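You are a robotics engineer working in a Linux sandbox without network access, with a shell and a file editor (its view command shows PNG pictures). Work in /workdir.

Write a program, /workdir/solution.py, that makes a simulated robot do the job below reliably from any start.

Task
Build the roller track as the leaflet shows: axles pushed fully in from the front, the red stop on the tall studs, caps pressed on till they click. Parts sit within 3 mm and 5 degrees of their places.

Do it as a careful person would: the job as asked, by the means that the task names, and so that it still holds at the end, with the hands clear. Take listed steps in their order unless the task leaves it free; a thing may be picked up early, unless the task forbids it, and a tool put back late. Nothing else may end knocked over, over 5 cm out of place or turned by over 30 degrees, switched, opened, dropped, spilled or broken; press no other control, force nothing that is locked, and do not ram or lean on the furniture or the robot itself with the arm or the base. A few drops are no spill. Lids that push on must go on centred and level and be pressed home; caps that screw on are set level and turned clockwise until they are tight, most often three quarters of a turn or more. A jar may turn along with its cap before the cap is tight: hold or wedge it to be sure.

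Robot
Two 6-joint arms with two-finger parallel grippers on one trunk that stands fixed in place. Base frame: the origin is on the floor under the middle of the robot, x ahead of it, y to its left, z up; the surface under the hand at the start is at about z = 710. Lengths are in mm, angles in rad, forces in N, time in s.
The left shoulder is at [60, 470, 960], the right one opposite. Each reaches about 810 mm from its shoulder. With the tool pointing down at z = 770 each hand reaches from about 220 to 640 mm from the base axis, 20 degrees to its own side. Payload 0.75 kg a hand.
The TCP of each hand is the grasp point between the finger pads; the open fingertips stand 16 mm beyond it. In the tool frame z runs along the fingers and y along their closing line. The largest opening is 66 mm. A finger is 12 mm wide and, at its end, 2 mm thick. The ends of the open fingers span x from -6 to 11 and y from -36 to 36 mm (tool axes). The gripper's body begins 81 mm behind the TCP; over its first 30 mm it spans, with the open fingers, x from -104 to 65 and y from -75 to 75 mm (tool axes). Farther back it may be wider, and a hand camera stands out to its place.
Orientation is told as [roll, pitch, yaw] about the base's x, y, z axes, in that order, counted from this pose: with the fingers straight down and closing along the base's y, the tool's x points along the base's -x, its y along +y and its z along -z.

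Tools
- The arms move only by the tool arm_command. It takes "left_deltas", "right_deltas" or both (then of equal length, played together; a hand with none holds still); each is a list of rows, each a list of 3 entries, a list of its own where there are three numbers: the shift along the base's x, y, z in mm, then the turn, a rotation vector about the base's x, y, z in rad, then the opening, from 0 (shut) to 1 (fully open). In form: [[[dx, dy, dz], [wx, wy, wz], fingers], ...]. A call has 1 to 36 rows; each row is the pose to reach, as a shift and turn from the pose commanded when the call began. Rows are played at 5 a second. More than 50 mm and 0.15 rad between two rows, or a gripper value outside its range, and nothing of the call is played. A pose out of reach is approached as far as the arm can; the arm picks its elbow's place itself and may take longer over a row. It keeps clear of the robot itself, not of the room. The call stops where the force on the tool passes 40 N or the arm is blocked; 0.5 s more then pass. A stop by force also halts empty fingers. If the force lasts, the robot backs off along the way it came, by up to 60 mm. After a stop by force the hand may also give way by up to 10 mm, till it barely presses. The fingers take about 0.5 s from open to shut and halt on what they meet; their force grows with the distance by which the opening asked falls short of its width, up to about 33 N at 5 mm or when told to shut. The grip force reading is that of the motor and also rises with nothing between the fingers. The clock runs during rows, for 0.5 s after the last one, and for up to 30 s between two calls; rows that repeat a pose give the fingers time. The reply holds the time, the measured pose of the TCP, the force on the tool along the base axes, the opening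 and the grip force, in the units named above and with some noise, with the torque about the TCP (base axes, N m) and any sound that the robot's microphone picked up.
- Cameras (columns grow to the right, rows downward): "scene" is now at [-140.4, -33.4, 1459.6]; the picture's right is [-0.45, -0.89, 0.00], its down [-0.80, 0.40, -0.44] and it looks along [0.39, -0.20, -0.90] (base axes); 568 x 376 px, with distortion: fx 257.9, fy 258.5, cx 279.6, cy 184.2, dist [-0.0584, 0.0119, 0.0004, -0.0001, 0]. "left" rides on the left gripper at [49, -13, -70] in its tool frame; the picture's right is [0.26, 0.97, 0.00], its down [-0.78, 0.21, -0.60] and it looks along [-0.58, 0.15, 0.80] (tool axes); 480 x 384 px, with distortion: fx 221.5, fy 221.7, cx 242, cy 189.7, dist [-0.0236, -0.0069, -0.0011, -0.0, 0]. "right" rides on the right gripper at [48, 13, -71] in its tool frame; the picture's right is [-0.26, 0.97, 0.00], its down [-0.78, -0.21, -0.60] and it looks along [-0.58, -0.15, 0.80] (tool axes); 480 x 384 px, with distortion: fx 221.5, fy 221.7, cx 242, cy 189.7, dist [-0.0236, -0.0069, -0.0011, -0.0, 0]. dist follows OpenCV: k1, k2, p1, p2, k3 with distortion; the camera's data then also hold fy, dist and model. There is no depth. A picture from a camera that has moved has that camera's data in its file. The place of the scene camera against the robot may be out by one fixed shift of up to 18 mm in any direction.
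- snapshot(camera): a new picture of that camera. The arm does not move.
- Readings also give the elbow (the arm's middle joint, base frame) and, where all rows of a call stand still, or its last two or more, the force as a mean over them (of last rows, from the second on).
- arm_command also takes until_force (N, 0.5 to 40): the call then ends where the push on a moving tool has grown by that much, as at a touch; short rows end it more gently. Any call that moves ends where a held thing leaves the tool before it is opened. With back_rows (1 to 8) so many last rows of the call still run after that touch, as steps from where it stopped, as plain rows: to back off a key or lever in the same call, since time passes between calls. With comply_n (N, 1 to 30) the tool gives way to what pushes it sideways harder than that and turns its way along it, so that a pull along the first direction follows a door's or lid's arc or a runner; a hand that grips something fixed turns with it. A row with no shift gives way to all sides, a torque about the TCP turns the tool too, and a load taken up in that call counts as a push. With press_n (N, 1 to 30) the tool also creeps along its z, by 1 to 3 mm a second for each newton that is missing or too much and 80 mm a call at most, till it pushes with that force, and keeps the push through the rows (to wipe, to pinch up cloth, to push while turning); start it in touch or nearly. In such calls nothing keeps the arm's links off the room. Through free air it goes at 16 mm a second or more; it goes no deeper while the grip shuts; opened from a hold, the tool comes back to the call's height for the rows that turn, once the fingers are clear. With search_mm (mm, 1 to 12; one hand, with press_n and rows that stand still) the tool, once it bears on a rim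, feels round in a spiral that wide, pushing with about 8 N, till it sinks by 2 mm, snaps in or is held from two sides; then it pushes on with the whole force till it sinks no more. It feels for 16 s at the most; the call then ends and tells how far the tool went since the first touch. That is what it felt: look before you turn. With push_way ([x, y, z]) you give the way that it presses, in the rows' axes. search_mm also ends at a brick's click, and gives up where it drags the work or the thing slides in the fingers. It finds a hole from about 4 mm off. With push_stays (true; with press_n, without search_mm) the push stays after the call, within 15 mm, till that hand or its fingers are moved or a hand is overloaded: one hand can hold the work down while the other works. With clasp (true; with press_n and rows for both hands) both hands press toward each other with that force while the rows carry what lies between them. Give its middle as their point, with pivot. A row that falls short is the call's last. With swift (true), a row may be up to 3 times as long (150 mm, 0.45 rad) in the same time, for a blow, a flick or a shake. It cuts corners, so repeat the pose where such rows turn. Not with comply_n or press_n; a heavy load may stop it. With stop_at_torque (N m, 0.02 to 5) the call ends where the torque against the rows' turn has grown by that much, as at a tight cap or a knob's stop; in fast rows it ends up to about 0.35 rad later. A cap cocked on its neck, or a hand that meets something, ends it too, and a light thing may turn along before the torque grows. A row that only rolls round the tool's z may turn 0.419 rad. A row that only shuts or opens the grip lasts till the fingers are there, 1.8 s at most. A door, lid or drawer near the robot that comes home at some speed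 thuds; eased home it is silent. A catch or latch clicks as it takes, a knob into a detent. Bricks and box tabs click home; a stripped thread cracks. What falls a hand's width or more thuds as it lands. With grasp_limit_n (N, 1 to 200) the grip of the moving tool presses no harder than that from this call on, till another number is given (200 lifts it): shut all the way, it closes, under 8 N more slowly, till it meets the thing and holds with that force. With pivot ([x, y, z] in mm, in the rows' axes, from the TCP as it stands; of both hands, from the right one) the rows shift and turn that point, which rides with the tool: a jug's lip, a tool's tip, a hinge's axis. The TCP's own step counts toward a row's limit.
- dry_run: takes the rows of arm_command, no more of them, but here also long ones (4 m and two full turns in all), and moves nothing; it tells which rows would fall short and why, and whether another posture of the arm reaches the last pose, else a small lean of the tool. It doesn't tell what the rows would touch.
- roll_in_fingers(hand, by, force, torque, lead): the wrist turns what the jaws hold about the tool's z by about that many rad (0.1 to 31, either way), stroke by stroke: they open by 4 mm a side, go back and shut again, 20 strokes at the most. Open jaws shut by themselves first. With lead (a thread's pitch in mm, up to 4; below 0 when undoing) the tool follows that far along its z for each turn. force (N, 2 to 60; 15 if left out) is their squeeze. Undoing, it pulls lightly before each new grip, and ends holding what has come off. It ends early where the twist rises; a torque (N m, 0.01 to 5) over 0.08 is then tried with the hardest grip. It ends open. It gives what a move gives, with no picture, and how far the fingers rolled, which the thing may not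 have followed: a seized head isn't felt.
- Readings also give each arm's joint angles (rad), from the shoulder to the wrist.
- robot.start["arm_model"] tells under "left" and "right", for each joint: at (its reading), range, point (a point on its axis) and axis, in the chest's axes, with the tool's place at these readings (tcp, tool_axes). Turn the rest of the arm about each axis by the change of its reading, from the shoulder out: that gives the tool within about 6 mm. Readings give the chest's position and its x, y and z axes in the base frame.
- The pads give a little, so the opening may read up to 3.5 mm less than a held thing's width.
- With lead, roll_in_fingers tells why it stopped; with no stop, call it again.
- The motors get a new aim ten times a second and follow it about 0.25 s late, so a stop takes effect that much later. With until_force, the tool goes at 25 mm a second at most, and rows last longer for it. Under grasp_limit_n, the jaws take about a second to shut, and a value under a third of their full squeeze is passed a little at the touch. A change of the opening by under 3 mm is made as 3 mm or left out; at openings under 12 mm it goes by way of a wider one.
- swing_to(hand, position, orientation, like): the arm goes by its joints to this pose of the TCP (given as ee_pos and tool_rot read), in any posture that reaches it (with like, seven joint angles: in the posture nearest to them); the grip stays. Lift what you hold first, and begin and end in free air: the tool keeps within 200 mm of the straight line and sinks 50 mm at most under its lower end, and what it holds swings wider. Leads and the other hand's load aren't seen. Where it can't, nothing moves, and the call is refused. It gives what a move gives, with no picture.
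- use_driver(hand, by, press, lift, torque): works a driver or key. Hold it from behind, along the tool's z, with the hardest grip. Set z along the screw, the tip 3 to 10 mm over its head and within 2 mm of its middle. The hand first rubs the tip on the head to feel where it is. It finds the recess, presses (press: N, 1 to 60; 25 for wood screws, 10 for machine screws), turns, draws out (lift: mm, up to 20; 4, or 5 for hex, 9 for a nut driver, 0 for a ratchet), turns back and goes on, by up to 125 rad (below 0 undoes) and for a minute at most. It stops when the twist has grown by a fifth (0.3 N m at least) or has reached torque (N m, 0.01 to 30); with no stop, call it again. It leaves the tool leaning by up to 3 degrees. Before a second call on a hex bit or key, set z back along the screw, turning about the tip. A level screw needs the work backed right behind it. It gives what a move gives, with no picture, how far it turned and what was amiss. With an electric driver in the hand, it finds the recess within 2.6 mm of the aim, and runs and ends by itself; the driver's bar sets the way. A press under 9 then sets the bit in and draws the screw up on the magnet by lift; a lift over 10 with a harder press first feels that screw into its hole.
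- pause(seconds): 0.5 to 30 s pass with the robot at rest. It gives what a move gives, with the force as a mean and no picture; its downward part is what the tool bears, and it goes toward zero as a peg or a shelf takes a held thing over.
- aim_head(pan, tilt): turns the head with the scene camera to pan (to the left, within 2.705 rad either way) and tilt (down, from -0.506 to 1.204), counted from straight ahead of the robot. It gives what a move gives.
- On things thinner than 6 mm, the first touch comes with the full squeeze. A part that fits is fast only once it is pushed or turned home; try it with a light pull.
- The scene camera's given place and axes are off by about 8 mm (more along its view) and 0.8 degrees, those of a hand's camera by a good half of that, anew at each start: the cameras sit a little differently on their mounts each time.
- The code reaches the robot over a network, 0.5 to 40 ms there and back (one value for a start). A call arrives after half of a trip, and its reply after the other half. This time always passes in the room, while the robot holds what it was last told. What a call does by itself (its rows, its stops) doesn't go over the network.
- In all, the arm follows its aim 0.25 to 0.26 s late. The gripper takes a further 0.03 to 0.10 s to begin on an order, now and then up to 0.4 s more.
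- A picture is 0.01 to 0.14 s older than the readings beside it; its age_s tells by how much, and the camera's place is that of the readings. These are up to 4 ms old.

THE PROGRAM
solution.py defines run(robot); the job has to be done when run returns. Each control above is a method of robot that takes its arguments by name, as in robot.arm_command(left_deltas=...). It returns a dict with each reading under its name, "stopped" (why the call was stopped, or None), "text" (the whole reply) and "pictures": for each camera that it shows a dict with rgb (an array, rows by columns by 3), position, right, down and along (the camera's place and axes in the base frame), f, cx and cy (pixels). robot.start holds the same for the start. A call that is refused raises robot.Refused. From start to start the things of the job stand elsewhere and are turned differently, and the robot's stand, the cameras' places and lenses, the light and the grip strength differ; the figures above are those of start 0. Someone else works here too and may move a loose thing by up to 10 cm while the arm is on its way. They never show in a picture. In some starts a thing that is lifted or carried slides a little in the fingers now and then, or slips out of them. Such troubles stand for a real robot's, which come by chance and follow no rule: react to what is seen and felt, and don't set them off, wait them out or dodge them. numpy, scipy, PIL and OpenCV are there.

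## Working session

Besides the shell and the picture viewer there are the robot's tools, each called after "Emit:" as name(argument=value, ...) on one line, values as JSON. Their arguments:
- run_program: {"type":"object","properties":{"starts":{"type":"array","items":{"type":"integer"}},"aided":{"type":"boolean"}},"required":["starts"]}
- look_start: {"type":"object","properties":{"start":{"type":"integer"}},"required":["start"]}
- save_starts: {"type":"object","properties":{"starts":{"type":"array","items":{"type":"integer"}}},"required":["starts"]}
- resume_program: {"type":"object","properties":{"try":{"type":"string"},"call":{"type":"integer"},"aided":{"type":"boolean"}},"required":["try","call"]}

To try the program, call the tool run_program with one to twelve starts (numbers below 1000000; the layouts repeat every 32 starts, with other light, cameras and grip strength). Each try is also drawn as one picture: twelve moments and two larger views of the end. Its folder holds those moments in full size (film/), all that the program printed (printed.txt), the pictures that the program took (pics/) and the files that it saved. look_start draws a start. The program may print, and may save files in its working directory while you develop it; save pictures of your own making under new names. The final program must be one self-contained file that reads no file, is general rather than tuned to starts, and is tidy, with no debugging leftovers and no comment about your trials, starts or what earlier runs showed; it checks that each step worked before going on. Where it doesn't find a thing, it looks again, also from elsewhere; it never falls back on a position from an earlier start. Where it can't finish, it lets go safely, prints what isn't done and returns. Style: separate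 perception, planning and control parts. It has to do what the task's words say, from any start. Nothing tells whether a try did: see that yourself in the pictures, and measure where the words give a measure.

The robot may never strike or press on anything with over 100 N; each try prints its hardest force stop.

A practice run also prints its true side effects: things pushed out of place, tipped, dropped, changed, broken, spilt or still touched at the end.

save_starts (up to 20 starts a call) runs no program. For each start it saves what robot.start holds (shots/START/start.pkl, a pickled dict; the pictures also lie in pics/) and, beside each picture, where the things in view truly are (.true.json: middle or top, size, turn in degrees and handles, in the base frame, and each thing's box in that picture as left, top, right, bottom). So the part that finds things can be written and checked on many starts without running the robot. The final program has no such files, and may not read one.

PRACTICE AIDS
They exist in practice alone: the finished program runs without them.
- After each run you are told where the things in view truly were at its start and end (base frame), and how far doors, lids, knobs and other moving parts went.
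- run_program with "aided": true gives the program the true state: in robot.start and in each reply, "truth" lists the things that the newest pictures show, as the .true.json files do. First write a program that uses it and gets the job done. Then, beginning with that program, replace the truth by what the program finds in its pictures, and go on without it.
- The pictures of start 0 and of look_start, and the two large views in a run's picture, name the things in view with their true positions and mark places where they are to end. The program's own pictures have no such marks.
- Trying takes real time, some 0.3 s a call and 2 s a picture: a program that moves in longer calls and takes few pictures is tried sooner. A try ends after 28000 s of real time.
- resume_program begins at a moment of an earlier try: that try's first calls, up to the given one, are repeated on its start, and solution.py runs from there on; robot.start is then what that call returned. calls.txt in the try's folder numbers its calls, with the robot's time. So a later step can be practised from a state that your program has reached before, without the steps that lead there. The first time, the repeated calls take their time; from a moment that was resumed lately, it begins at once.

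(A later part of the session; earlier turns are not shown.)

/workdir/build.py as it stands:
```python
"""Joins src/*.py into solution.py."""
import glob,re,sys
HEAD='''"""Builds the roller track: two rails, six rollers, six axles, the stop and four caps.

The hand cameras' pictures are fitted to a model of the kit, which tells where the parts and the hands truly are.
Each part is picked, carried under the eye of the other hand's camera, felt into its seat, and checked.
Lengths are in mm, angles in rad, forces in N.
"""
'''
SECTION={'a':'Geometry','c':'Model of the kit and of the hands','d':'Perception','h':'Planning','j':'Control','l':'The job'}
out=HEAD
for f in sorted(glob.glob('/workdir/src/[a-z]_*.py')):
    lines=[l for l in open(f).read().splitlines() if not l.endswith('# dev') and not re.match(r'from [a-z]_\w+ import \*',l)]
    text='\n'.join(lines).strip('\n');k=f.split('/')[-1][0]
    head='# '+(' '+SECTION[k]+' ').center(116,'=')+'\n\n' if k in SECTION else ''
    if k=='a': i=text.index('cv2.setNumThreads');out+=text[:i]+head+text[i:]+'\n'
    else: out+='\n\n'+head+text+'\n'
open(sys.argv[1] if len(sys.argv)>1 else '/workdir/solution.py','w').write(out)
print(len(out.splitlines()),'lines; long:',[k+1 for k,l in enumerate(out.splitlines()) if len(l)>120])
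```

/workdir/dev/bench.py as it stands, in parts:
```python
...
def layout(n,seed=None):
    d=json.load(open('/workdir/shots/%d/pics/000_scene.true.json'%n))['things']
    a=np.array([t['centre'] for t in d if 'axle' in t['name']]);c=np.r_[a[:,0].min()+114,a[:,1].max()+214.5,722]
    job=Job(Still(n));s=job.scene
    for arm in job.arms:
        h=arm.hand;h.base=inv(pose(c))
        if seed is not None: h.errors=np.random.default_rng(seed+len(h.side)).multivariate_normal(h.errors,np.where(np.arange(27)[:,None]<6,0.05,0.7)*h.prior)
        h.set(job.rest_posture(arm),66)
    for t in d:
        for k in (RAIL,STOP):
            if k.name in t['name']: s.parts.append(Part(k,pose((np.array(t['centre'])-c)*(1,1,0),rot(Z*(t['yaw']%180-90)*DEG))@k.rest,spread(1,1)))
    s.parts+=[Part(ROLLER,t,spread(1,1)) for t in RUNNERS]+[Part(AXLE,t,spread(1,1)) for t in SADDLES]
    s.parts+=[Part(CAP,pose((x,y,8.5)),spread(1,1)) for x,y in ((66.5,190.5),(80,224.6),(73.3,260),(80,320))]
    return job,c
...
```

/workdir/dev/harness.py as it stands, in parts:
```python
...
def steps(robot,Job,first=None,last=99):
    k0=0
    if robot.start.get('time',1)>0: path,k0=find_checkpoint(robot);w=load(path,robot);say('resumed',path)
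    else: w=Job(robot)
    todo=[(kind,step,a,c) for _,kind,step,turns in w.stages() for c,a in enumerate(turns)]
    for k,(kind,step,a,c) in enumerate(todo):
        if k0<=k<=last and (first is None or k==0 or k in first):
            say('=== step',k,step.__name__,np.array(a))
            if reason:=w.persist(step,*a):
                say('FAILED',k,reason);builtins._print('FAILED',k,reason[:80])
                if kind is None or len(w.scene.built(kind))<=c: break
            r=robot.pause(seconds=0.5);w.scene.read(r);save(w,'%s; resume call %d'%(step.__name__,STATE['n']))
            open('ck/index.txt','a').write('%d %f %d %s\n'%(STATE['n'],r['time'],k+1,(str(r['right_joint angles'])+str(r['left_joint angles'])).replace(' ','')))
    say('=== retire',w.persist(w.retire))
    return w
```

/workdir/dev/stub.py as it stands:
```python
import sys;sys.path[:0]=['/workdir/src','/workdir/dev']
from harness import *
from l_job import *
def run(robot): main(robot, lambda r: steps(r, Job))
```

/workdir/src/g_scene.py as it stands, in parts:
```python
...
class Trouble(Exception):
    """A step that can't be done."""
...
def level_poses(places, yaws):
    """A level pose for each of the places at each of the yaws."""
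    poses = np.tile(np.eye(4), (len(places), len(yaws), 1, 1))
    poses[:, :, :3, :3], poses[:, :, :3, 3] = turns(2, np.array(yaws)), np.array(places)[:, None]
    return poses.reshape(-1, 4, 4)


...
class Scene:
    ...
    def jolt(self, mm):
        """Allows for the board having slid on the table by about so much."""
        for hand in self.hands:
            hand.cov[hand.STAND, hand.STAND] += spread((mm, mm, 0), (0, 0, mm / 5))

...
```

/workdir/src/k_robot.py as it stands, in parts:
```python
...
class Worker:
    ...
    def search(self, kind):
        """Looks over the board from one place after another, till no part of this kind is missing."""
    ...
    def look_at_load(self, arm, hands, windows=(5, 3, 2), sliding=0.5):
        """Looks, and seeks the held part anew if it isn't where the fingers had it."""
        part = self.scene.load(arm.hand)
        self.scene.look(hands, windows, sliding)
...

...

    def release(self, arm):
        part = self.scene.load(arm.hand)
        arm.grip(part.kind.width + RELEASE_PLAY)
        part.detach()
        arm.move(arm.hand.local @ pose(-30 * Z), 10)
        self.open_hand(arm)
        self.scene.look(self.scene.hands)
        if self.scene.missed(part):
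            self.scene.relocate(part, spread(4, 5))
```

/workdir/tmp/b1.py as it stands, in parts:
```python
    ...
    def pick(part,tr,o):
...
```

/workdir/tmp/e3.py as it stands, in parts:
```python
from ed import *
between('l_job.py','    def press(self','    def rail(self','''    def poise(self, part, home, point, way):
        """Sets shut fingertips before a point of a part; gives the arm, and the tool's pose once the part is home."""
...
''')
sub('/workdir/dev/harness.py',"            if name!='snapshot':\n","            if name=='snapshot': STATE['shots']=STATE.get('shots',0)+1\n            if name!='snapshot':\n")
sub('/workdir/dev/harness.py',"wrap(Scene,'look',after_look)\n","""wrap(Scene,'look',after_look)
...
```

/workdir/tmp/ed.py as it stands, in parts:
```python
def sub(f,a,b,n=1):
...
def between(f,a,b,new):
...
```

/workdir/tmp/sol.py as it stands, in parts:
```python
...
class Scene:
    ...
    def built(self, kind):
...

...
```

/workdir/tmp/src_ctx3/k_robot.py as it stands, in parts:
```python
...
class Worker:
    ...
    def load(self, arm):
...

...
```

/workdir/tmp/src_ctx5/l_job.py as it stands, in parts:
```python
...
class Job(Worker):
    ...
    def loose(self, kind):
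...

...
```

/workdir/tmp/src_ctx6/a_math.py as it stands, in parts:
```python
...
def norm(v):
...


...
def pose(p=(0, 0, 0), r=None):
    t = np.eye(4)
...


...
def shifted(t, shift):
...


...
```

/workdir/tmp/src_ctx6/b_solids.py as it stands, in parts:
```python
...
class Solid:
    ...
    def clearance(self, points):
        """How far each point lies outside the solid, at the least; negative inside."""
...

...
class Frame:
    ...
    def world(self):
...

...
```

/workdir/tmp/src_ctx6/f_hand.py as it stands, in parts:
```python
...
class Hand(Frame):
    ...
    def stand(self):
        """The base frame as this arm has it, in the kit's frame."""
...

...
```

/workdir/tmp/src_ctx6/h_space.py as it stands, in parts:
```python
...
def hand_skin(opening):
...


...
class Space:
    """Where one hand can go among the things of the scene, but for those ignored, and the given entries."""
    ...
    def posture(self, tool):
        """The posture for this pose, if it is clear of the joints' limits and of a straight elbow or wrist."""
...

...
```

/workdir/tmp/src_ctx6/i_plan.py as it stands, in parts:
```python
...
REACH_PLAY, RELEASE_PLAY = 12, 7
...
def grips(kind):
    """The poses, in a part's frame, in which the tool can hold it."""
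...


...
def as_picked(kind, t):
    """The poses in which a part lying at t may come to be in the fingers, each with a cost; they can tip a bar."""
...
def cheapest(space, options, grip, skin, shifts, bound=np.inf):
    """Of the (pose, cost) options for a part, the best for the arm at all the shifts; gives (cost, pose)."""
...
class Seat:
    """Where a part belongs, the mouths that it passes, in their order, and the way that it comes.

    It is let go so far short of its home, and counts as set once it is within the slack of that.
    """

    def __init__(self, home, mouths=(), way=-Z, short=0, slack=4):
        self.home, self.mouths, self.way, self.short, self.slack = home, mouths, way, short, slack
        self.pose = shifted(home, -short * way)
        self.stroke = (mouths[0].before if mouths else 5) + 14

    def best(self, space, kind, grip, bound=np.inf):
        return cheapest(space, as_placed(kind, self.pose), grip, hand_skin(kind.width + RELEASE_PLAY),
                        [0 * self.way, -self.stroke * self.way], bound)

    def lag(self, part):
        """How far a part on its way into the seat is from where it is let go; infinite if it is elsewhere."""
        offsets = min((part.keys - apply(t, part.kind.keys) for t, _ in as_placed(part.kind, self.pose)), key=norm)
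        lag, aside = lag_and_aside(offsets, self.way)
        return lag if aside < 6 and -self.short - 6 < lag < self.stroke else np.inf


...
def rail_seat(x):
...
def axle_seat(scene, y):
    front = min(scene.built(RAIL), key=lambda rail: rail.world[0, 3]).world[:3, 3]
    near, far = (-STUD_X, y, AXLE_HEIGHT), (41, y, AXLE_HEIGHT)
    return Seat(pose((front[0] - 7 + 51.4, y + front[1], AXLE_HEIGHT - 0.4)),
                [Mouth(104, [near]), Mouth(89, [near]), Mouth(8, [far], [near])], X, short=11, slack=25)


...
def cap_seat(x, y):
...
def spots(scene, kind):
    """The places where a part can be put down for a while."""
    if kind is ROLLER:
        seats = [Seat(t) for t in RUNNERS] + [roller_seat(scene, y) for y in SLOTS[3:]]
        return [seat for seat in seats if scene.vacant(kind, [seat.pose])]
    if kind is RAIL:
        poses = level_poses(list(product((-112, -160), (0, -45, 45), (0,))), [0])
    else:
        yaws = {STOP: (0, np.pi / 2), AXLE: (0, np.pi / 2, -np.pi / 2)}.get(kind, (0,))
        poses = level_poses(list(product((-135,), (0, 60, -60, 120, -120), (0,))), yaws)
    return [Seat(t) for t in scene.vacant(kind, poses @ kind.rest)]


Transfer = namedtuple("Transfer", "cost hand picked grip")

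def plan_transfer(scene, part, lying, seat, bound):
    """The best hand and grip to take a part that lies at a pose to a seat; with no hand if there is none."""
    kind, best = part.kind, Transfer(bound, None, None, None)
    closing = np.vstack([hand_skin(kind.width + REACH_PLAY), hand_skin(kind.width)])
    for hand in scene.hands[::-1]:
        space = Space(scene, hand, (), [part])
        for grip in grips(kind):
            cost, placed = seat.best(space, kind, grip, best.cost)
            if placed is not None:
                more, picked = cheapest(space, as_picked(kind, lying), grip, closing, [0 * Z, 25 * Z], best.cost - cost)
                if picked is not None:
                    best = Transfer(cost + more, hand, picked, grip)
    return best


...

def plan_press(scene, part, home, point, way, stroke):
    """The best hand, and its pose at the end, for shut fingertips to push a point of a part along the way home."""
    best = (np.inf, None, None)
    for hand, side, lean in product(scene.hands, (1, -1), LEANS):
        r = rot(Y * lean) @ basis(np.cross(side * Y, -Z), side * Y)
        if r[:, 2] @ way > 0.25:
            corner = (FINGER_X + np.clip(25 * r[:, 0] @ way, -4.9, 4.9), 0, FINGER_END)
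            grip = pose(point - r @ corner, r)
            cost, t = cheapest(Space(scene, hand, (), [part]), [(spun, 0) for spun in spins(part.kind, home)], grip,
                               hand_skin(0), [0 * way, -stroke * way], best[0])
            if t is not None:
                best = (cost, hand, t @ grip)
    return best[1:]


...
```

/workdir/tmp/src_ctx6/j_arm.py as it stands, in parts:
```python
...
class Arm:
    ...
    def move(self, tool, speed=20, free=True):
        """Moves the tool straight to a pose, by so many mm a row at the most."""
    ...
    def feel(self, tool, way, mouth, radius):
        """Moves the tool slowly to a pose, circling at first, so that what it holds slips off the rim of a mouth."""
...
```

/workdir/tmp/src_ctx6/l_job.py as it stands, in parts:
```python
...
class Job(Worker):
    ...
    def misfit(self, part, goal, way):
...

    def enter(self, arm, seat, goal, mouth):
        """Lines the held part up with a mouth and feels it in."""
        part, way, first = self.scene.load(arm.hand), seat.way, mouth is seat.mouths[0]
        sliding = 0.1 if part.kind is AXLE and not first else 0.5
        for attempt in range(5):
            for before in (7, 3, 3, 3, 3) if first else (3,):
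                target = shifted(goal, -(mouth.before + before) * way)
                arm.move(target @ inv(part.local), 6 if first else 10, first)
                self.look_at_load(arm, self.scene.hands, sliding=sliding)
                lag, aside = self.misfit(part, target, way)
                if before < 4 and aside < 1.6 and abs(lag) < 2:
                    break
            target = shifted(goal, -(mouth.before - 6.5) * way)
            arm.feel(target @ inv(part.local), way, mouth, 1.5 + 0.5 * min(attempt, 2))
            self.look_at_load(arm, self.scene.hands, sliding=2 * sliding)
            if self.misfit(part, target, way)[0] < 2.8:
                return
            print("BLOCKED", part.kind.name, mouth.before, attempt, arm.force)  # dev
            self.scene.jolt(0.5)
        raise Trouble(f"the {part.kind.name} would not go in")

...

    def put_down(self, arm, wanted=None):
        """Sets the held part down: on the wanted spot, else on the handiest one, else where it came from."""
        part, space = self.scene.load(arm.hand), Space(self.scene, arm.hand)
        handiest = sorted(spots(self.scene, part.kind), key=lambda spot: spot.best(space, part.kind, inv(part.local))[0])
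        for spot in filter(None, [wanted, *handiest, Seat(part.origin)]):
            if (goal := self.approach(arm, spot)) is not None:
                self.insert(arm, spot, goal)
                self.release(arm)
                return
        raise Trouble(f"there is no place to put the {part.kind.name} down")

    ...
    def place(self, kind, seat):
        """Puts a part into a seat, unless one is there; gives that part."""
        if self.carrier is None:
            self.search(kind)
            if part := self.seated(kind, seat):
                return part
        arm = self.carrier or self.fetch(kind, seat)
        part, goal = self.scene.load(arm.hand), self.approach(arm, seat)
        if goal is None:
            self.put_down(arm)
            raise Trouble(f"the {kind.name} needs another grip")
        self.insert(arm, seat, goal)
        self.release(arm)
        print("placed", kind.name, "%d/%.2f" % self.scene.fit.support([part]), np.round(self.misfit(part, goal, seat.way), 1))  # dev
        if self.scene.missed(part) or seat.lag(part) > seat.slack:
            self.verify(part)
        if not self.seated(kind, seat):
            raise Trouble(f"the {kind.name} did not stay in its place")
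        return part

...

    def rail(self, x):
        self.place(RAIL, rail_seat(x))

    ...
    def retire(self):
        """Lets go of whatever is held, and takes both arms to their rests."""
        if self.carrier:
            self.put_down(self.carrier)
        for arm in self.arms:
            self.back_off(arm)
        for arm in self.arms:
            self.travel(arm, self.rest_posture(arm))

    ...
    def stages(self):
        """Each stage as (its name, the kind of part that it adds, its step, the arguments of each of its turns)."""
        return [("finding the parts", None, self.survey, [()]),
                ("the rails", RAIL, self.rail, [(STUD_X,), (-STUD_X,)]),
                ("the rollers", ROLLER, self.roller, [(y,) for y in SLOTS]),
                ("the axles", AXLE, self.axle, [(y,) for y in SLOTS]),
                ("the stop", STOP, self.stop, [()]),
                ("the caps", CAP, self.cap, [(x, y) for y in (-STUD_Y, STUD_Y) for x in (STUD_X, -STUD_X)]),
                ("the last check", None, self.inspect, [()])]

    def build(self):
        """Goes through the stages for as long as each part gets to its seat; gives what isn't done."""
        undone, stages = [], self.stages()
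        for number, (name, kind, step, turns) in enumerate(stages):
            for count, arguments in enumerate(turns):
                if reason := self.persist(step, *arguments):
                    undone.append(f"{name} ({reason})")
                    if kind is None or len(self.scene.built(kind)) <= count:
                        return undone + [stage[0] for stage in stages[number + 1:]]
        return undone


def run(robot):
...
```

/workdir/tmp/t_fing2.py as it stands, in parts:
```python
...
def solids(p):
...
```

```bash
cd /workdir; cat > tmp/e1.py <<'EOF'
from ed import *
between('l_job.py','    def enter(self, arm','    def put_down','''    def carry(self, arm, target, way, inside):
        """Moves the held part to a pose, in free air or inside a seat, and looks; gives its misfit."""
        part = self.scene.load(arm.hand)
        arm.move(target @ inv(part.local), 8 if inside else 6, not inside)
        self.look_at_load(arm, self.scene.hands, sliding=0.1 if inside and part.kind is AXLE else 0.5)
        return self.misfit(part, target, way)

    def enter(self, arm, seat, goal, mouth, blocks):
        """Lines the held part up with a mouth and feels it in, more widely after each block; tells if it went in."""
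        part, way, inside = self.scene.load(arm.hand), seat.way, mouth is not seat.mouths[0]
        if not inside:
            scatter = np.cross(way, self.scene.random.normal(0, 0.3 * min(blocks, 4), 3))
            goal = shifted(goal, scatter + seat.trim * (1, 2, 0.3, 2.6, 1, -0.3)[blocks % 6])
            for before in (7, 3, 3, 3, 3):
                lag, aside = self.carry(arm, shifted(goal, -(mouth.before + before) * way), way, False)
                if before < 4 and aside < 1.6 and abs(lag) < 2:
                    break
        elif blocks:
            self.advance(arm, seat, goal, mouth.before + 3)
        target = shifted(goal, -(mouth.before - 6.5) * way)
        arm.feel(target @ inv(part.local), way, mouth, 1.5 + 0.5 * min(blocks, 3))
        self.look_at_load(arm, self.scene.hands, sliding=0.2 if inside and part.kind is AXLE else 1)
        return self.misfit(part, target, way)[0] < 2.8

    def advance(self, arm, seat, goal, end):
        """Slides the held part, in growing steps, till so far before the goal or a stall; gives the way that is left."""
        part, way = self.scene.load(arm.hand), seat.way
        left = self.misfit(part, goal, way)[0] - end
        for step in (8, 16, 40, 40, 40):
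            if abs(left) < 2:
                break
            wanted = left - np.clip(left, -step, step)
            left = wanted + self.carry(arm, shifted(goal, -(end + wanted) * way), way, True)[0]
            if abs(left - wanted) > 4.5 or wanted == 0 and step > 8 and left < 3:
                break
        return left

    def thread(self, arm, seat, goal):
        """Takes the held part from before a seat through its mouths and to the goal."""
        ends = [mouth.before + 3 for mouth in seat.mouths[1:]] + [0]
        for mouth, end in zip(seat.mouths, ends):
            for blocks in range(6):
                if self.enter(arm, seat, goal, mouth, blocks) and self.advance(arm, seat, goal, end) < (5 if end else 9):
                    break
                print("BLOCKED", self.scene.load(arm.hand).kind.name, mouth.before, blocks, arm.force)  # dev
                self.scene.jolt(0.5)
            else:
                raise Trouble(f"the {self.scene.load(arm.hand).kind.name} would not go in")
        if not seat.mouths and self.advance(arm, seat, goal, 0) > 6:
            raise Trouble(f"the {self.scene.load(arm.hand).kind.name} would not go down")

    def withdraw(self, arm, seat, goal):
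        """Takes the held part back out of a seat; if it is stuck there, lets go of it."""
        try:
            self.look_at_load(arm, self.scene.hands, (8, 5, 3, 2), 1.5)
            stuck = self.advance(arm, seat, goal, seat.stroke) < -16
        except Trouble:
            stuck = seat.lag(self.scene.load(arm.hand)) < seat.stroke - 16 if self.carrier else False
        if stuck:
            self.release(arm)

    def insert(self, arm, seat, goal):
        """Sets the held part into the seat before it, and lets go."""
        try:
            self.thread(arm, seat, goal)
        except Trouble:
            if self.carrier:
                self.withdraw(arm, seat, goal)
            raise
        self.release(arm)

''')
sub('l_job.py','''                self.insert(arm, spot, goal)
                self.release(arm)
                return
''','''                self.insert(arm, spot, goal)
                return
''')
sub('l_job.py','''        self.insert(arm, seat, goal)
        self.release(arm)
        print("placed"''','''        self.insert(arm, seat, goal)
        print("placed"''')
sub('i_plan.py','''    It is let go so far short of its home, and counts as set once it is within the slack of that.
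    """

    def __init__(self, home, mouths=(), way=-Z, short=0, slack=4):
        self.home, self.mouths, self.way, self.short, self.slack = home, mouths, way, short, slack
''','''    It is let go so far short of its home, and counts as set once it is within the slack of that.
    The trim is added to the aim at the first mouth, for an arm that sags as it pushes.
    """

    def __init__(self, home, mouths=(), way=-Z, short=0, slack=3, trim=0 * Z):
        self.home, self.mouths, self.way, self.short, self.slack, self.trim = home, mouths, way, short, slack, trim
''')
sub('i_plan.py','X, short=11, slack=25)','X, 11, 25, 1.5 * Z)')
sub('l_job.py','''        if self.carrier:
            self.put_down(self.carrier)
''','''        if self.carrier:
            (self.put_down if self.scene.setbacks < 3 else self.let_down)(self.carrier)
''')
sub('k_robot.py','''    def release(self, arm):''','''    def let_down(self, arm):
        """Lowers the held part onto whatever lies under it, and lets go."""
        space, skin, tool = self.space(arm), self.skin(arm), arm.hand.local
        while (q := space.posture(shifted(tool, -3 * Z))) is not None and space.clearance(q, skin, 2) > 0:
            tool = shifted(tool, -3 * Z)
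        arm.move(tool, 8, False)
        self.release(arm)

    def release(self, arm):''')
EOF
PYTHONPATH=$PYTHONPATH:tmp python3 tmp/e1.py; cat tmp/b1.py; python3 - <<'EOF'
import json,glob
for n in range(32):
    try: d=json.load(open('/workdir/shots/%d/pics/000_scene.true.json'%n))['things']
    except Exception as e: print(n,'none');continue
    import numpy as np
    a=np.array([t['centre'] for t in d if 'axle' in t['name']]);c=np.r_[a[:,0].min()+114,a[:,1].max()+214.5,722]
    caps=[tuple((np.array(t['centre'])-c)[:2].round().astype(int).tolist()) for t in d if 'cap' in t['name']]
    stop=[(tuple((np.array(t['centre'])-c)[:2].round().astype(int).tolist()),t['yaw']) for t in d if 'red' in t['name']]
    odd=[c for c in caps if c not in [(80,y) for y in (175,176,223,224,271,272,319,320)]]
    if odd or stop and stop[0][0] not in ((103,0),(103,-1)): print(n,len(caps),odd,stop,end=' | ')
EOF
```

```text
import sys;sys.path.insert(0,'/workdir/dev')
from bench import *
import l_job,i_plan
l_job.print=lambda *a:None
def run(n,seed=None):
    job,c=layout(n,seed);s=job.scene;out=[];t0=time.process_time()
    def pick(part,tr,o):
        out.append(describe(tr));job.cur=part;return None
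    def put_down(arm,spot): job.cur.local=spot.pose;out[-1]+='>'
    def place(kind,seat):
        job.fetch(kind,seat);job.cur.local=seat.pose;job.cur.built=True;return job.cur
    def poise(part,seat,point):
        hand,tool=plan_press(s,part,seat.home,point,seat.way,25);out[-1]+='' if hand else '!';part.local=seat.home;raise StopIteration
    job.pick,job.put_down,job.place,job.poise=pick,put_down,place,poise
    for _,kind,step,turns in job.stages()[1:-1]:
      for a in turns:
        try: step(*a)
        except StopIteration: pass
        except Trouble: out.append(kind.name.upper())
    print(n,c[:2].astype(int),' '.join(out).replace('> ','>'),'%.0fs'%(time.process_time()-t0),flush=True)
for n in map(int,sys.argv[1:]): run(n)
0 1 [(81, 320)] [((103, 0), -90.0)] | 1 1 [(81, 320)] [((104, 0), -90.0)] | 2 1 [(74, 336)] [((103, 0), -90.0)] | 3 1 [(81, 320)] [((103, 0), -90.0)] | 4 1 [(81, 320)] [((96, -12), 100.0)] | 5 1 [(72, 308)] [((94, -14), 92.0)] | 6 1 [(81, 320)] [((103, 0), -90.0)] | 7 1 [(65, 336)] [((104, 0), -90.0)] | 8 1 [(81, 320)] [((103, 0), -90.0)] | 9 1 [(81, 320)] [((103, 0), -90.0)] | 10 1 [(81, 320)] [((103, 0), -90.0)] | 11 1 [(81, 320)] [((104, 0), -90.0)] | 12 1 [(81, 320)] [((103, 0), -90.0)] | 13 1 [(81, 320)] [((103, 0), -90.0)] | 14 1 [(81, 320)] [((103, 0), -90.0)] | 15 1 [(64, 324)] [((104, 0), -90.0)] | 16 1 [(81, 320)] [((104, 0), -90.0)] | 17 1 [(65, 308)] [((104, 0), -90.0)] | 18 1 [(81, 320)] [((103, 0), -90.0)] | 19 1 [(63, 334)] [((104, 0), -90.0)] | 20 1 [(73, 340)] [((103, 0), -90.0)] | 21 1 [(81, 320)] [((103, 0), -90.0)] | 22 1 [(81, 320)] [((103, 0), -90.0)] | 23 1 [(81, 320)] [((103, 0), -90.0)] | 24 1 [(81, 320)] [((104, 0), -90.0)] | 25 1 [(81, 320)] [((103, 0), -90.0)] | 26 1 [(81, 320)] [((103, 0), -90.0)] | 27 1 [(81, 320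)] [((103, 0), -90.0)] | 28 1 [(81, 320)] [((103, 0), -90.0)] | 29 1 [(81, 320)] [((104, 0), -90.0)] | 30 1 [(81, 320)] [((103, 0), -90.0)] | 31 1 [(81, 320)] [((103, 0), -90.0)] | 
```

```bash
cd /workdir; cat > tmp/e1.py <<'EOF'
from ed import *
between('i_plan.py','def plan_transfer','def plan_press','''def plan_pick(space, kind, lying, grip, bound):
    """The cost of taking a part that lies at a pose with this grip, and the part's pose as it is taken."""
    closing = np.vstack([hand_skin(kind.width + REACH_PLAY), hand_skin(kind.width)])
    return cheapest(space, as_picked(kind, lying), grip, closing, [0 * Z, 25 * Z], bound)


def plan_transfer(scene, part, lying, seat, bound):
    """The best hand and grip to take a part that lies at a pose to a seat; with no hand if there is none."""
    best = Transfer(bound, None, None, None)
    for hand in scene.hands[::-1]:
        space = Space(scene, hand, (), [part])
        for grip in grips(part.kind):
            cost, placed = seat.best(space, part.kind, grip, best.cost)
            if placed is not None:
                more, picked = plan_pick(space, part.kind, lying, grip, best.cost - cost)
                if picked is not None:
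                    best = Transfer(cost + more, hand, picked, grip)
    return best


def plan_fetch(scene, parts, seat, directly=True):
    """The best way to bring one of the parts toward a seat: (part, transfer, the spot where it stops over or None)."""
    best, bound = (None, None, None), 45
    for part in parts if directly else ():
        if (direct := plan_transfer(scene, part, part.world, seat, bound)).hand:
            best, bound = (part, direct, None), direct.cost
    for spot in spots(scene, parts[0].kind) if bound > 16 else ():
        if norm((spot.pose - seat.pose)[:3, 3]) > 20:
            second = plan_transfer(scene, parts[0], spot.pose, seat, bound - 3)
            for part in parts if second.hand else ():
                if (first := plan_transfer(scene, part, part.world, spot, bound - 2 - second.cost)).hand:
                    best, bound = (part, first, spot), first.cost + second.cost + 1
    return best


def shut_in(scene, part):
    """Whether no hand could well take a loose part once the rails stand."""
    rails = [(RAIL.solids[0], rail_seat(x).home, 0) for x in (-STUD_X, STUD_X)]
    return all(plan_pick(Space(scene, hand, rails, [part]), part.kind, part.world, grip, 24)[1] is None
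               for hand, grip in product(scene.hands, grips(part.kind)))


''')
sub('i_plan.py','''        poses = level_poses(list(product((-135,), (0, 60, -60, 120, -120), (0,))), yaws)''','''        rows = (-135, -84) if kind is CAP else (-135,)
        poses = level_poses(list(product(rows, (0, 60, -60, 120, -120), (0,))), yaws)''')
sub('l_job.py','''    def rail(self, x):''','''    def bring_forward(self):
        """Moves the caps that the rails would shut in to the front of the board, as far as that can be done."""
        if self.carrier:
            self.put_down(self.carrier)
        self.search(CAP)
        for cap in [cap for cap in self.scene.loose(CAP) if shut_in(self.scene, cap)]:
            part, transfer, spot = plan_fetch(self.scene, [cap], cap_seat(-STUD_X, -STUD_Y), False)
            print("forward", cap.world[:3, 3], transfer and round(transfer.cost, 1), spot and spot.pose[:3, 3])  # dev
            if part:
                self.put_down(self.pick(part, transfer, 25 * Z), spot)

    def rail(self, x):''')
sub('l_job.py','''                ("the rails", RAIL,''','''                ("bringing the caps within reach", None, self.bring_forward, [()]),
                ("the rails", RAIL,''')
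sub('/workdir/dev/bench.py','((66.5,190.5),(80,224.6),(73.3,260),(80,320))','((80,176),(80,224),(80,272),(80,320))')
sub('/workdir/tmp/b1.py','for n in map(int,sys.argv[1:]): run(n)','for n in sys.argv[1:]: run(*map(int,n.split(":")))')
sub('/workdir/tmp/b1.py','job.pick,job.put_down','job.search=lambda k:None;job.pick,job.put_down')
EOF
PYTHONPATH=$PYTHONPATH:tmp python3 tmp/e1.py; (python3 tmp/b1.py 3 3:1 9:2 19:3 0:4 7:5 > tmp/o1 2>&1 &  python3 tmp/b1.py 13:6 21:7 10:8 1:9 2:10 4:11 > tmp/o2 2>&1; wait); cat tmp/o1 tmp/o2
```

```text
3 [ 518 -205] r27>r6 r2 r3 r8 l2>r4 l4>r5 l6>r6 l12>r8 r0 r0 r0 r0 r0 r1 r8 r1 l10>r0 l12>r7 l17 86s
3 [ 518 -205] r20>r5 r2 r2 r7 l2>r3 l3>r4 l6>r5 l11>r6 r0 r0 r0 r0 r0 r0 r7 r1 l9>r0 l19 l17 84s
9 [ 518 -155] r8 r3 r7 l1>r8 l1>r9 l2>r10 l3>r12 l15 r0 r0 r0 r0 r1 r2 r12 l6>r1 l10>r0 l14 l15 84s
19 [ 518 -104] r12 r4 l6>r8 l6>r11 l6>r12 l6>r15 l12 l10 r1 r0 r1 r2 r4 r6 STOP l5>r2 l7>r1 l10 l10 93s
0 [ 468 -255] r3 r2 r1 r3 r6 r7 r8 r14 r1 r0 r0 r0 r0 r0 r3 r6 r8 r11 l12 19s
7 [ 468 -204] r3 r2 r2 r6 r11 r14 l2>r4 l15 r1 r0 r0 r0 r0 r1 r4 l6>r0 l7>r0 l13 l13 62s
13 [ 518 -205] r26>r6 r2 r3 r8 l2>r4 l3>r5 l6>r6 l12>r7 r0 r0 r0 r0 r1 r1 r8 r1 l9>r0 l11>r7 l15 77s
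21 [ 518 -155] r7 r4 r7 l1>r8 l1>r9 l2>r10 l4>r11 l17 r1 r0 r0 r0 r1 r2 r10 l7>r1 l9>r1 l16 l21 99s
10 [468 -55] r9 r3 l5>r2 l5>r5 l9 l5 l3 l3 r1 r0 r1 r1 r3 r6 r10 l1>r1 l1>r1 l3 l4 43s
1 [ 418 -104] r4 r3 r7 l16 l8 l5 l3 l2 r2 r2 r3 r4 r6 r9 r4 l2>r0 l2>r0 l2 l3 38s
2 [ 418 -255] r2 r3 r0 r2 r3 r4 r6 r10 r3 r3 r3 r3 r3 r3 r1 r4 r6 r8 l9 22s
4 [ 468 -255] r2 r2 r0 r3 r6 r6 r8 r14 r0 r0 r0 r0 r1 r1 r2 r7 r8 r11 l12 18s
```

```bash
cd /workdir; cat > tmp/e1.py <<'EOF'
from ed import *
sub('l_job.py','if kind is None or len(self.scene.built(kind)) <= count:','if number == 0 or kind and len(self.scene.built(kind)) <= count:')
sub('/workdir/dev/harness.py','if kind is None or len(w.scene.built(kind))<=c: break','if k==0 or kind and len(w.scene.built(kind))<=c: break')
EOF
PYTHONPATH=$PYTHONPATH:tmp python3 tmp/e1.py; cp dev/stub.py solution.py; python3 -m pyflakes --version 2>/dev/null; python3 build.py tmp/sol.py; python3 -c "import sys;sys.path.insert(0,'tmp');import sol"
```

```text
2071 lines; long: [263, 873, 874, 939, 1195, 1251, 1431, 1654, 1841, 1858, 1889, 2032]
```

Emit:
run_program(starts=[33,35,38,73,83,78,85,64])

```text
start 33: the program ran to its end; ended at 1462 s after 1399 calls; force stops 0; side effects: none; picture: runs/024_start33/film.png
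truly, at the start (base frame, mm): blue side rail middle [259.0, -105.0, 743.0], turned -90.0 degrees; blue side rail middle [307.0, -105.0, 743.0], turned -90.0 degrees; orange roller middle [289.0, 211.0, 737.0], turned -90.0 degrees; headed axle middle [304.0, -319.0, 734.0], turned -90.0 degrees; orange roller middle [289.0, 153.0, 737.0], turned -90.0 degrees; headed axle middle [304.0, -369.0, 734.0], turned -90.0 degrees; orange roller middle [289.0, 95.0, 737.0], turned -90.0 degrees; headed axle middle [304.0, -419.0, 734.0], turned -90.0 degrees; orange roller middle [401.0, 211.0, 737.0], turned -90.0 degrees; headed axle middle [456.0, -319.0, 734.0], turned -90.0 degrees; orange roller middle [401.0, 153.0, 737.0], turned -90.0 degrees; headed axle middle [456.0, -369.0, 734.0], turned -90.0 degrees; orange roller middle [401.0, 95.0, 737.0], turned -90.0 degrees; headed axle middle [456.0, -419.0, 734.0], turned -90.0 degrees; red end stop middle [522.0, -105.0, 733.0], turned -90.0 degrees; yellow stud cap middle [499.0, 215.0, 730.0], turned -90.0 degrees
truly, at the end (base frame, mm): blue side rail middle [372.0, -104.0, 755.0], turned -90.0 degrees; blue side rail middle [468.0, -104.0, 755.0], turned -90.0 degrees; orange roller middle [421.0, -41.0, 763.0], turned -90.0 degrees; headed axle middle [415.0, -41.0, 764.0], turned -90.0 degrees; orange roller middle [421.0, -167.0, 763.0], turned -90.0 degrees; headed axle middle [415.0, 1.0, 764.0], turned -90.0 degrees; orange roller middle [421.0, -209.0, 763.0], turned -90.0 degrees; headed axle middle [415.0, -167.0, 764.0], turned -90.0 degrees; orange roller middle [421.0, -125.0, 763.0], turned 90.0 degrees; headed axle middle [415.0, -209.0, 764.0], turned -90.0 degrees; orange roller middle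 [421.0, -83.0, 763.0], turned -90.0 degrees; headed axle middle [415.0, -83.0, 764.0], turned -90.0 degrees; orange roller middle [421.0, 1.0, 763.0], turned -90.0 degrees; headed axle middle [415.0, -125.0, 764.0], turned -90.0 degrees; red end stop middle [419.0, -248.0, 787.0], turned 180.0 degrees; yellow stud cap middle [467.0, -248.0, 807.0], turned 152.0 degrees

start 35: the program ran to its end; ended at 1495 s after 1296 calls; force stops 0; side effects: none; picture: runs/024_start35/film.png
truly, at the start (base frame, mm): blue side rail middle [358.0, -205.0, 743.0], turned -90.0 degrees; blue side rail middle [406.0, -205.0, 743.0], turned -90.0 degrees; orange roller middle [389.0, 111.0, 737.0], turned -90.0 degrees; headed axle middle [404.0, -420.0, 734.0], turned -90.0 degrees; orange roller middle [389.0, 53.0, 737.0], turned -90.0 degrees; headed axle middle [404.0, -470.0, 734.0], turned -90.0 degrees; orange roller middle [388.0, -5.0, 737.0], turned -90.0 degrees; headed axle middle [404.0, -520.0, 734.0], turned -90.0 degrees; orange roller middle [501.0, 111.0, 737.0], turned -90.0 degrees; headed axle middle [556.0, -420.0, 734.0], turned -90.0 degrees; orange roller middle [501.0, 53.0, 737.0], turned -90.0 degrees; headed axle middle [556.0, -470.0, 734.0], turned -90.0 degrees; orange roller middle [500.0, -5.0, 737.0], turned -90.0 degrees; headed axle middle [556.0, -520.0, 734.0], turned -90.0 degrees; red end stop middle [621.0, -205.0, 733.0], turned -90.0 degrees; yellow stud cap middle [599.0, 115.0, 730.0], turned -90.0 degrees
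truly, at the end (base frame, mm): blue side rail middle [568.0, -205.0, 755.0], turned -90.0 degrees; blue side rail middle [472.0, -206.0, 755.0], turned -90.0 degrees; orange roller middle [520.0, -226.0, 763.0], turned -90.0 degrees; headed axle middle [515.0, -143.0, 764.0], turned -90.0 degrees; orange roller middle [520.0, -268.0, 763.0], turned -90.0 degrees; headed axle middle [515.0, -268.0, 764.0], turned -90.0 degrees; orange roller middle [520.0, -310.0, 763.0], turned -90.0 degrees; headed axle middle [515.0, -311.0, 764.0], turned -90.0 degrees; orange roller middle [520.0, -184.0, 763.0], turned -90.0 degrees; headed axle middle [515.0, -100.0, 764.0], turned -90.0 degrees; orange roller middle [520.0, -143.0, 763.0], turned -90.0 degrees; headed axle middle [515.0, -226.0, 764.0], turned -90.0 degrees; orange roller middle [520.0, -100.0, 763.0], turned -90.0 degrees; headed axle middle [515.0, -184.0, 764.0], turned -90.0 degrees; red end stop middle [519.0, -349.0, 787.0], turned -180.0 degrees; yellow stud cap middle [471.0, -348.0, 807.0], turned -173.0 degrees
FAILED 20 no cap can be brought to its place

start 38: the program ran to its end; ended at 1303 s after 1168 calls; force stops 0; side effects: none; picture: runs/024_start38/film.png
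truly, at the start (base frame, mm): blue side rail middle [284.0, -132.0, 743.0], turned 89.0 degrees; blue side rail middle [356.0, -105.0, 743.0], turned -90.0 degrees; orange roller middle [339.0, 211.0, 737.0], turned -90.0 degrees; headed axle middle [354.0, -320.0, 734.0], turned -90.0 degrees; orange roller middle [339.0, 153.0, 737.0], turned -90.0 degrees; headed axle middle [354.0, -370.0, 734.0], turned -90.0 degrees; orange roller middle [339.0, 95.0, 737.0], turned -90.0 degrees; headed axle middle [354.0, -420.0, 734.0], turned -90.0 degrees; orange roller middle [451.0, 211.0, 737.0], turned -90.0 degrees; headed axle middle [506.0, -320.0, 734.0], turned -90.0 degrees; orange roller middle [451.0, 153.0, 737.0], turned -90.0 degrees; headed axle middle [506.0, -370.0, 734.0], turned -90.0 degrees; orange roller middle [451.0, 95.0, 737.0], turned -90.0 degrees; headed axle middle [506.0, -420.0, 734.0], turned -90.0 degrees; red end stop middle [571.0, -105.0, 733.0], turned -90.0 degrees; yellow stud cap middle [549.0, 215.0, 730.0], turned -90.0 degrees
truly, at the end (base frame, mm): blue side rail middle [517.0, -105.0, 755.0], turned -90.0 degrees; blue side rail middle [421.0, -104.0, 755.0], turned -90.0 degrees; orange roller middle [470.0, -84.0, 763.0], turned 90.0 degrees; headed axle middle [465.0, -41.0, 764.0], turned -90.0 degrees; orange roller middle [470.0, -167.0, 763.0], turned -90.0 degrees; headed axle middle [465.0, -84.0, 764.0], turned -90.0 degrees; orange roller middle [470.0, -210.0, 763.0], turned 90.0 degrees; headed axle middle [465.0, 0.0, 764.0], turned -90.0 degrees; orange roller middle [470.0, -126.0, 763.0], turned -90.0 degrees; headed axle middle [465.0, -126.0, 764.0], turned -90.0 degrees; orange roller middle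 [470.0, -41.0, 763.0], turned -90.0 degrees; headed axle middle [465.0, -168.0, 764.0], turned -90.0 degrees; orange roller middle [470.0, 0.0, 763.0], turned -90.0 degrees; headed axle middle [465.0, -210.0, 764.0], turned -90.0 degrees; red end stop middle [469.0, -248.0, 787.0], turned 180.0 degrees; yellow stud cap middle [421.0, -248.0, 807.0], turned -137.0 degrees

start 73: the program ran to its end; ended at 1317 s after 1218 calls; force stops 0; side effects: none; picture: runs/024_start73/film.png
truly, at the start (base frame, mm): blue side rail middle [359.0, -155.0, 743.0], turned -90.0 degrees; blue side rail middle [407.0, -155.0, 743.0], turned -90.0 degrees; orange roller middle [389.0, 161.0, 737.0], turned -90.0 degrees; headed axle middle [404.0, -369.0, 734.0], turned -90.0 degrees; orange roller middle [389.0, 103.0, 737.0], turned -90.0 degrees; headed axle middle [404.0, -419.0, 734.0], turned -90.0 degrees; orange roller middle [389.0, 45.0, 737.0], turned -90.0 degrees; headed axle middle [404.0, -469.0, 734.0], turned -90.0 degrees; orange roller middle [501.0, 161.0, 737.0], turned -90.0 degrees; headed axle middle [556.0, -369.0, 734.0], turned -90.0 degrees; orange roller middle [501.0, 103.0, 737.0], turned -90.0 degrees; headed axle middle [556.0, -419.0, 734.0], turned -90.0 degrees; orange roller middle [501.0, 45.0, 737.0], turned -90.0 degrees; headed axle middle [556.0, -469.0, 734.0], turned -90.0 degrees; red end stop middle [622.0, -155.0, 733.0], turned -90.0 degrees; yellow stud cap middle [599.0, 165.0, 730.0], turned -90.0 degrees
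truly, at the end (base frame, mm): blue side rail middle [566.0, -154.0, 755.0], turned 91.0 degrees; blue side rail middle [470.0, -155.0, 755.0], turned -89.0 degrees; orange roller middle [519.0, -176.0, 763.0], turned -90.0 degrees; headed axle middle [512.0, -49.0, 764.0], turned -89.0 degrees; orange roller middle [519.0, -217.0, 763.0], turned -90.0 degrees; headed axle middle [513.0, -133.0, 764.0], turned -89.0 degrees; orange roller middle [520.0, -260.0, 763.0], turned -90.0 degrees; headed axle middle [514.0, -217.0, 764.0], turned -90.0 degrees; orange roller middle [518.0, -133.0, 763.0], turned -89.0 degrees; headed axle middle [513.0, -91.0, 764.0], turned -89.0 degrees; orange roller middle [518.0, -91.0, 763.0], turned -90.0 degrees; headed axle middle [513.0, -176.0, 764.0], turned -89.0 degrees; orange roller middle [518.0, -49.0, 763.0], turned -89.0 degrees; headed axle middle [514.0, -260.0, 764.0], turned -89.0 degrees; red end stop middle [518.0, -298.0, 787.0], turned -179.0 degrees; yellow stud cap middle [567.0, -298.0, 807.0], turned -155.0 degrees

start 83: the program ran to its end; ended at 1242 s after 1159 calls; force stops 0; side effects: none; picture: runs/024_start83/film.png
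truly, at the start (base frame, mm): blue side rail middle [358.0, -105.0, 743.0], turned -90.0 degrees; blue side rail middle [317.0, -22.0, 743.0], turned 91.0 degrees; orange roller middle [389.0, 211.0, 737.0], turned -90.0 degrees; headed axle middle [404.0, -320.0, 734.0], turned -90.0 degrees; orange roller middle [389.0, 153.0, 737.0], turned -90.0 degrees; headed axle middle [404.0, -370.0, 734.0], turned -90.0 degrees; orange roller middle [389.0, 95.0, 737.0], turned -90.0 degrees; headed axle middle [404.0, -420.0, 734.0], turned -90.0 degrees; orange roller middle [501.0, 211.0, 737.0], turned -90.0 degrees; headed axle middle [556.0, -320.0, 734.0], turned -90.0 degrees; orange roller middle [501.0, 153.0, 737.0], turned -90.0 degrees; headed axle middle [556.0, -370.0, 734.0], turned -90.0 degrees; orange roller middle [501.0, 95.0, 737.0], turned -90.0 degrees; headed axle middle [556.0, -420.0, 734.0], turned -90.0 degrees; red end stop middle [621.0, -105.0, 733.0], turned -90.0 degrees; yellow stud cap middle [581.0, 230.0, 730.0], turned 175.0 degrees
truly, at the end (base frame, mm): blue side rail middle [471.0, -104.0, 755.0], turned -90.0 degrees; blue side rail middle [567.0, -105.0, 755.0], turned 90.0 degrees; orange roller middle [520.0, -125.0, 763.0], turned -90.0 degrees; headed axle middle [514.0, 0.0, 764.0], turned -90.0 degrees; orange roller middle [520.0, -41.0, 763.0], turned 90.0 degrees; headed axle middle [514.0, -83.0, 764.0], turned -91.0 degrees; orange roller middle [520.0, -210.0, 763.0], turned -90.0 degrees; headed axle middle [515.0, -41.0, 764.0], turned -90.0 degrees; orange roller middle [520.0, -167.0, 763.0], turned -90.0 degrees; headed axle middle [514.0, -125.0, 764.0], turned -90.0 degrees; orange roller middle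 [520.0, -83.0, 763.0], turned -90.0 degrees; headed axle middle [514.0, -167.0, 764.0], turned -90.0 degrees; orange roller middle [520.0, 0.0, 763.0], turned -90.0 degrees; headed axle middle [514.0, -210.0, 764.0], turned -90.0 degrees; red end stop middle [518.0, -248.0, 787.0], turned 180.0 degrees; yellow stud cap middle [567.0, -248.0, 807.0], turned 89.0 degrees

start 78: the program ran to its end; ended at 1454 s after 1110 calls; force stops 0; side effects: rt axle4 on the floor; picture: runs/024_start78/film.png
truly, at the start (base frame, mm): blue side rail middle [259.0, -205.0, 743.0], turned -90.0 degrees; blue side rail middle [318.0, -229.0, 743.0], turned 94.0 degrees; orange roller middle [289.0, 111.0, 737.0], turned -90.0 degrees; headed axle middle [304.0, -419.0, 734.0], turned -90.0 degrees; orange roller middle [289.0, 53.0, 737.0], turned -90.0 degrees; headed axle middle [304.0, -469.0, 734.0], turned -90.0 degrees; orange roller middle [289.0, -5.0, 737.0], turned -90.0 degrees; headed axle middle [304.0, -519.0, 734.0], turned -90.0 degrees; orange roller middle [401.0, 111.0, 737.0], turned -90.0 degrees; headed axle middle [456.0, -419.0, 734.0], turned -90.0 degrees; orange roller middle [401.0, 53.0, 737.0], turned -90.0 degrees; headed axle middle [456.0, -469.0, 734.0], turned -90.0 degrees; orange roller middle [401.0, -5.0, 737.0], turned -90.0 degrees; headed axle middle [456.0, -519.0, 734.0], turned -90.0 degrees; red end stop middle [522.0, -205.0, 733.0], turned -90.0 degrees; yellow stud cap middle [499.0, 115.0, 730.0], turned -90.0 degrees
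truly, at the end (base frame, mm): blue side rail middle [372.0, -204.0, 755.0], turned -90.0 degrees; blue side rail middle [468.0, -205.0, 755.0], turned 90.0 degrees; orange roller middle [420.0, -184.0, 763.0], turned -91.0 degrees; headed axle middle [415.0, -141.0, 764.0], turned -90.0 degrees; orange roller middle [420.0, -268.0, 763.0], turned -91.0 degrees; headed axle middle [415.0, -267.0, 764.0], turned -91.0 degrees; orange roller middle [420.0, -310.0, 763.0], turned -91.0 degrees; headed axle middle [415.0, -183.0, 764.0], turned -91.0 degrees; orange roller middle [420.0, -99.0, 762.0], turned -90.0 degrees; headed axle middle [415.0, -310.0, 764.0], turned -90.0 degrees; orange roller middle [420.0, -141.0, 763.0], turned 90.0 degrees; orange roller middle [420.0, -226.0, 763.0], turned -91.0 degrees; headed axle middle [415.0, -226.0, 764.0], turned -91.0 degrees; red end stop middle [522.0, -205.0, 733.0], turned -90.0 degrees; yellow stud cap middle [499.0, 115.0, 730.0], turned -90.0 degrees; yellow stud cap middle [499.0, 67.0, 730.0], turned -90.0 degrees
FAILED 15 a axle can't be found

start 85: the program ran to its end; ended at 1349 s after 1175 calls; force stops 0; side effects: none; picture: runs/024_start85/film.png
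truly, at the start (base frame, mm): blue side rail middle [358.0, -155.0, 743.0], turned -90.0 degrees; blue side rail middle [320.0, 58.0, 743.0], turned -92.0 degrees; orange roller middle [389.0, 161.0, 737.0], turned -90.0 degrees; headed axle middle [404.0, -370.0, 734.0], turned -90.0 degrees; orange roller middle [389.0, 103.0, 737.0], turned -90.0 degrees; headed axle middle [404.0, -420.0, 734.0], turned -90.0 degrees; orange roller middle [389.0, 45.0, 737.0], turned -90.0 degrees; headed axle middle [404.0, -470.0, 734.0], turned -90.0 degrees; orange roller middle [501.0, 161.0, 737.0], turned -90.0 degrees; headed axle middle [556.0, -370.0, 734.0], turned -90.0 degrees; orange roller middle [501.0, 103.0, 737.0], turned -90.0 degrees; headed axle middle [556.0, -420.0, 734.0], turned -90.0 degrees; orange roller middle [501.0, 45.0, 737.0], turned -90.0 degrees; headed axle middle [556.0, -470.0, 734.0], turned -90.0 degrees; red end stop middle [621.0, -155.0, 733.0], turned -90.0 degrees; yellow stud cap middle [599.0, 165.0, 730.0], turned -90.0 degrees
truly, at the end (base frame, mm): blue side rail middle [567.0, -155.0, 755.0], turned -90.0 degrees; blue side rail middle [471.0, -155.0, 755.0], turned -90.0 degrees; orange roller middle [520.0, -176.0, 763.0], turned -90.0 degrees; headed axle middle [515.0, -50.0, 764.0], turned -90.0 degrees; orange roller middle [520.0, -134.0, 763.0], turned -90.0 degrees; headed axle middle [514.0, -218.0, 764.0], turned -90.0 degrees; orange roller middle [520.0, -259.0, 763.0], turned -90.0 degrees; headed axle middle [514.0, -259.0, 764.0], turned -90.0 degrees; orange roller middle [520.0, -218.0, 763.0], turned -90.0 degrees; headed axle middle [515.0, -92.0, 764.0], turned -90.0 degrees; orange roller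 middle [520.0, -92.0, 763.0], turned -90.0 degrees; headed axle middle [515.0, -134.0, 764.0], turned -90.0 degrees; orange roller middle [520.0, -50.0, 763.0], turned -90.0 degrees; headed axle middle [515.0, -176.0, 764.0], turned -90.0 degrees; red end stop middle [518.0, -298.0, 787.0], turned -180.0 degrees; yellow stud cap middle [470.0, -298.0, 807.0], turned -136.0 degrees
FAILED 20 no cap can be brought to its place

start 64: the program ran to its end; ended at 1018 s after 961 calls; force stops 0; side effects: none; picture: runs/024_start64/film.png
truly, at the start (base frame, mm): blue side rail middle [309.0, -255.0, 743.0], turned -90.0 degrees; blue side rail middle [357.0, -255.0, 743.0], turned -90.0 degrees; orange roller middle [339.0, 61.0, 737.0], turned -90.0 degrees; headed axle middle [354.0, -469.0, 734.0], turned -90.0 degrees; orange roller middle [339.0, 3.0, 737.0], turned -90.0 degrees; headed axle middle [354.0, -519.0, 734.0], turned -90.0 degrees; orange roller middle [339.0, -55.0, 737.0], turned -90.0 degrees; headed axle middle [354.0, -569.0, 734.0], turned -90.0 degrees; orange roller middle [451.0, 61.0, 737.0], turned -90.0 degrees; headed axle middle [506.0, -469.0, 734.0], turned -90.0 degrees; orange roller middle [451.0, 3.0, 737.0], turned -90.0 degrees; headed axle middle [506.0, -519.0, 734.0], turned -90.0 degrees; orange roller middle [451.0, -55.0, 737.0], turned -90.0 degrees; headed axle middle [506.0, -569.0, 734.0], turned -90.0 degrees; red end stop middle [572.0, -255.0, 733.0], turned -90.0 degrees; yellow stud cap middle [549.0, 65.0, 730.0], turned -90.0 degrees
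truly, at the end (base frame, mm): blue side rail middle [421.0, -255.0, 755.0], turned -90.0 degrees; blue side rail middle [517.0, -254.0, 755.0], turned -90.0 degrees; orange roller middle [470.0, -276.0, 763.0], turned -90.0 degrees; headed axle middle [465.0, -150.0, 764.0], turned -90.0 degrees; orange roller middle [470.0, -318.0, 763.0], turned -90.0 degrees; headed axle middle [465.0, -192.0, 764.0], turned -90.0 degrees; orange roller middle [470.0, -360.0, 763.0], turned -90.0 degrees; headed axle middle [465.0, -234.0, 764.0], turned -90.0 degrees; orange roller middle [470.0, -150.0, 763.0], turned -90.0 degrees; headed axle middle [465.0, -360.0, 764.0], turned -90.0 degrees; orange roller middle [470.0, -192.0, 763.0], turned -90.0 degrees; headed axle middle [465.0, -318.0, 764.0], turned -90.0 degrees; orange roller middle [470.0, -234.0, 763.0], turned -90.0 degrees; headed axle middle [465.0, -276.0, 764.0], turned -90.0 degrees; red end stop middle [468.0, -398.0, 787.0], turned 180.0 degrees; yellow stud cap middle [421.0, -112.0, 785.0], turned -93.0 degrees
```

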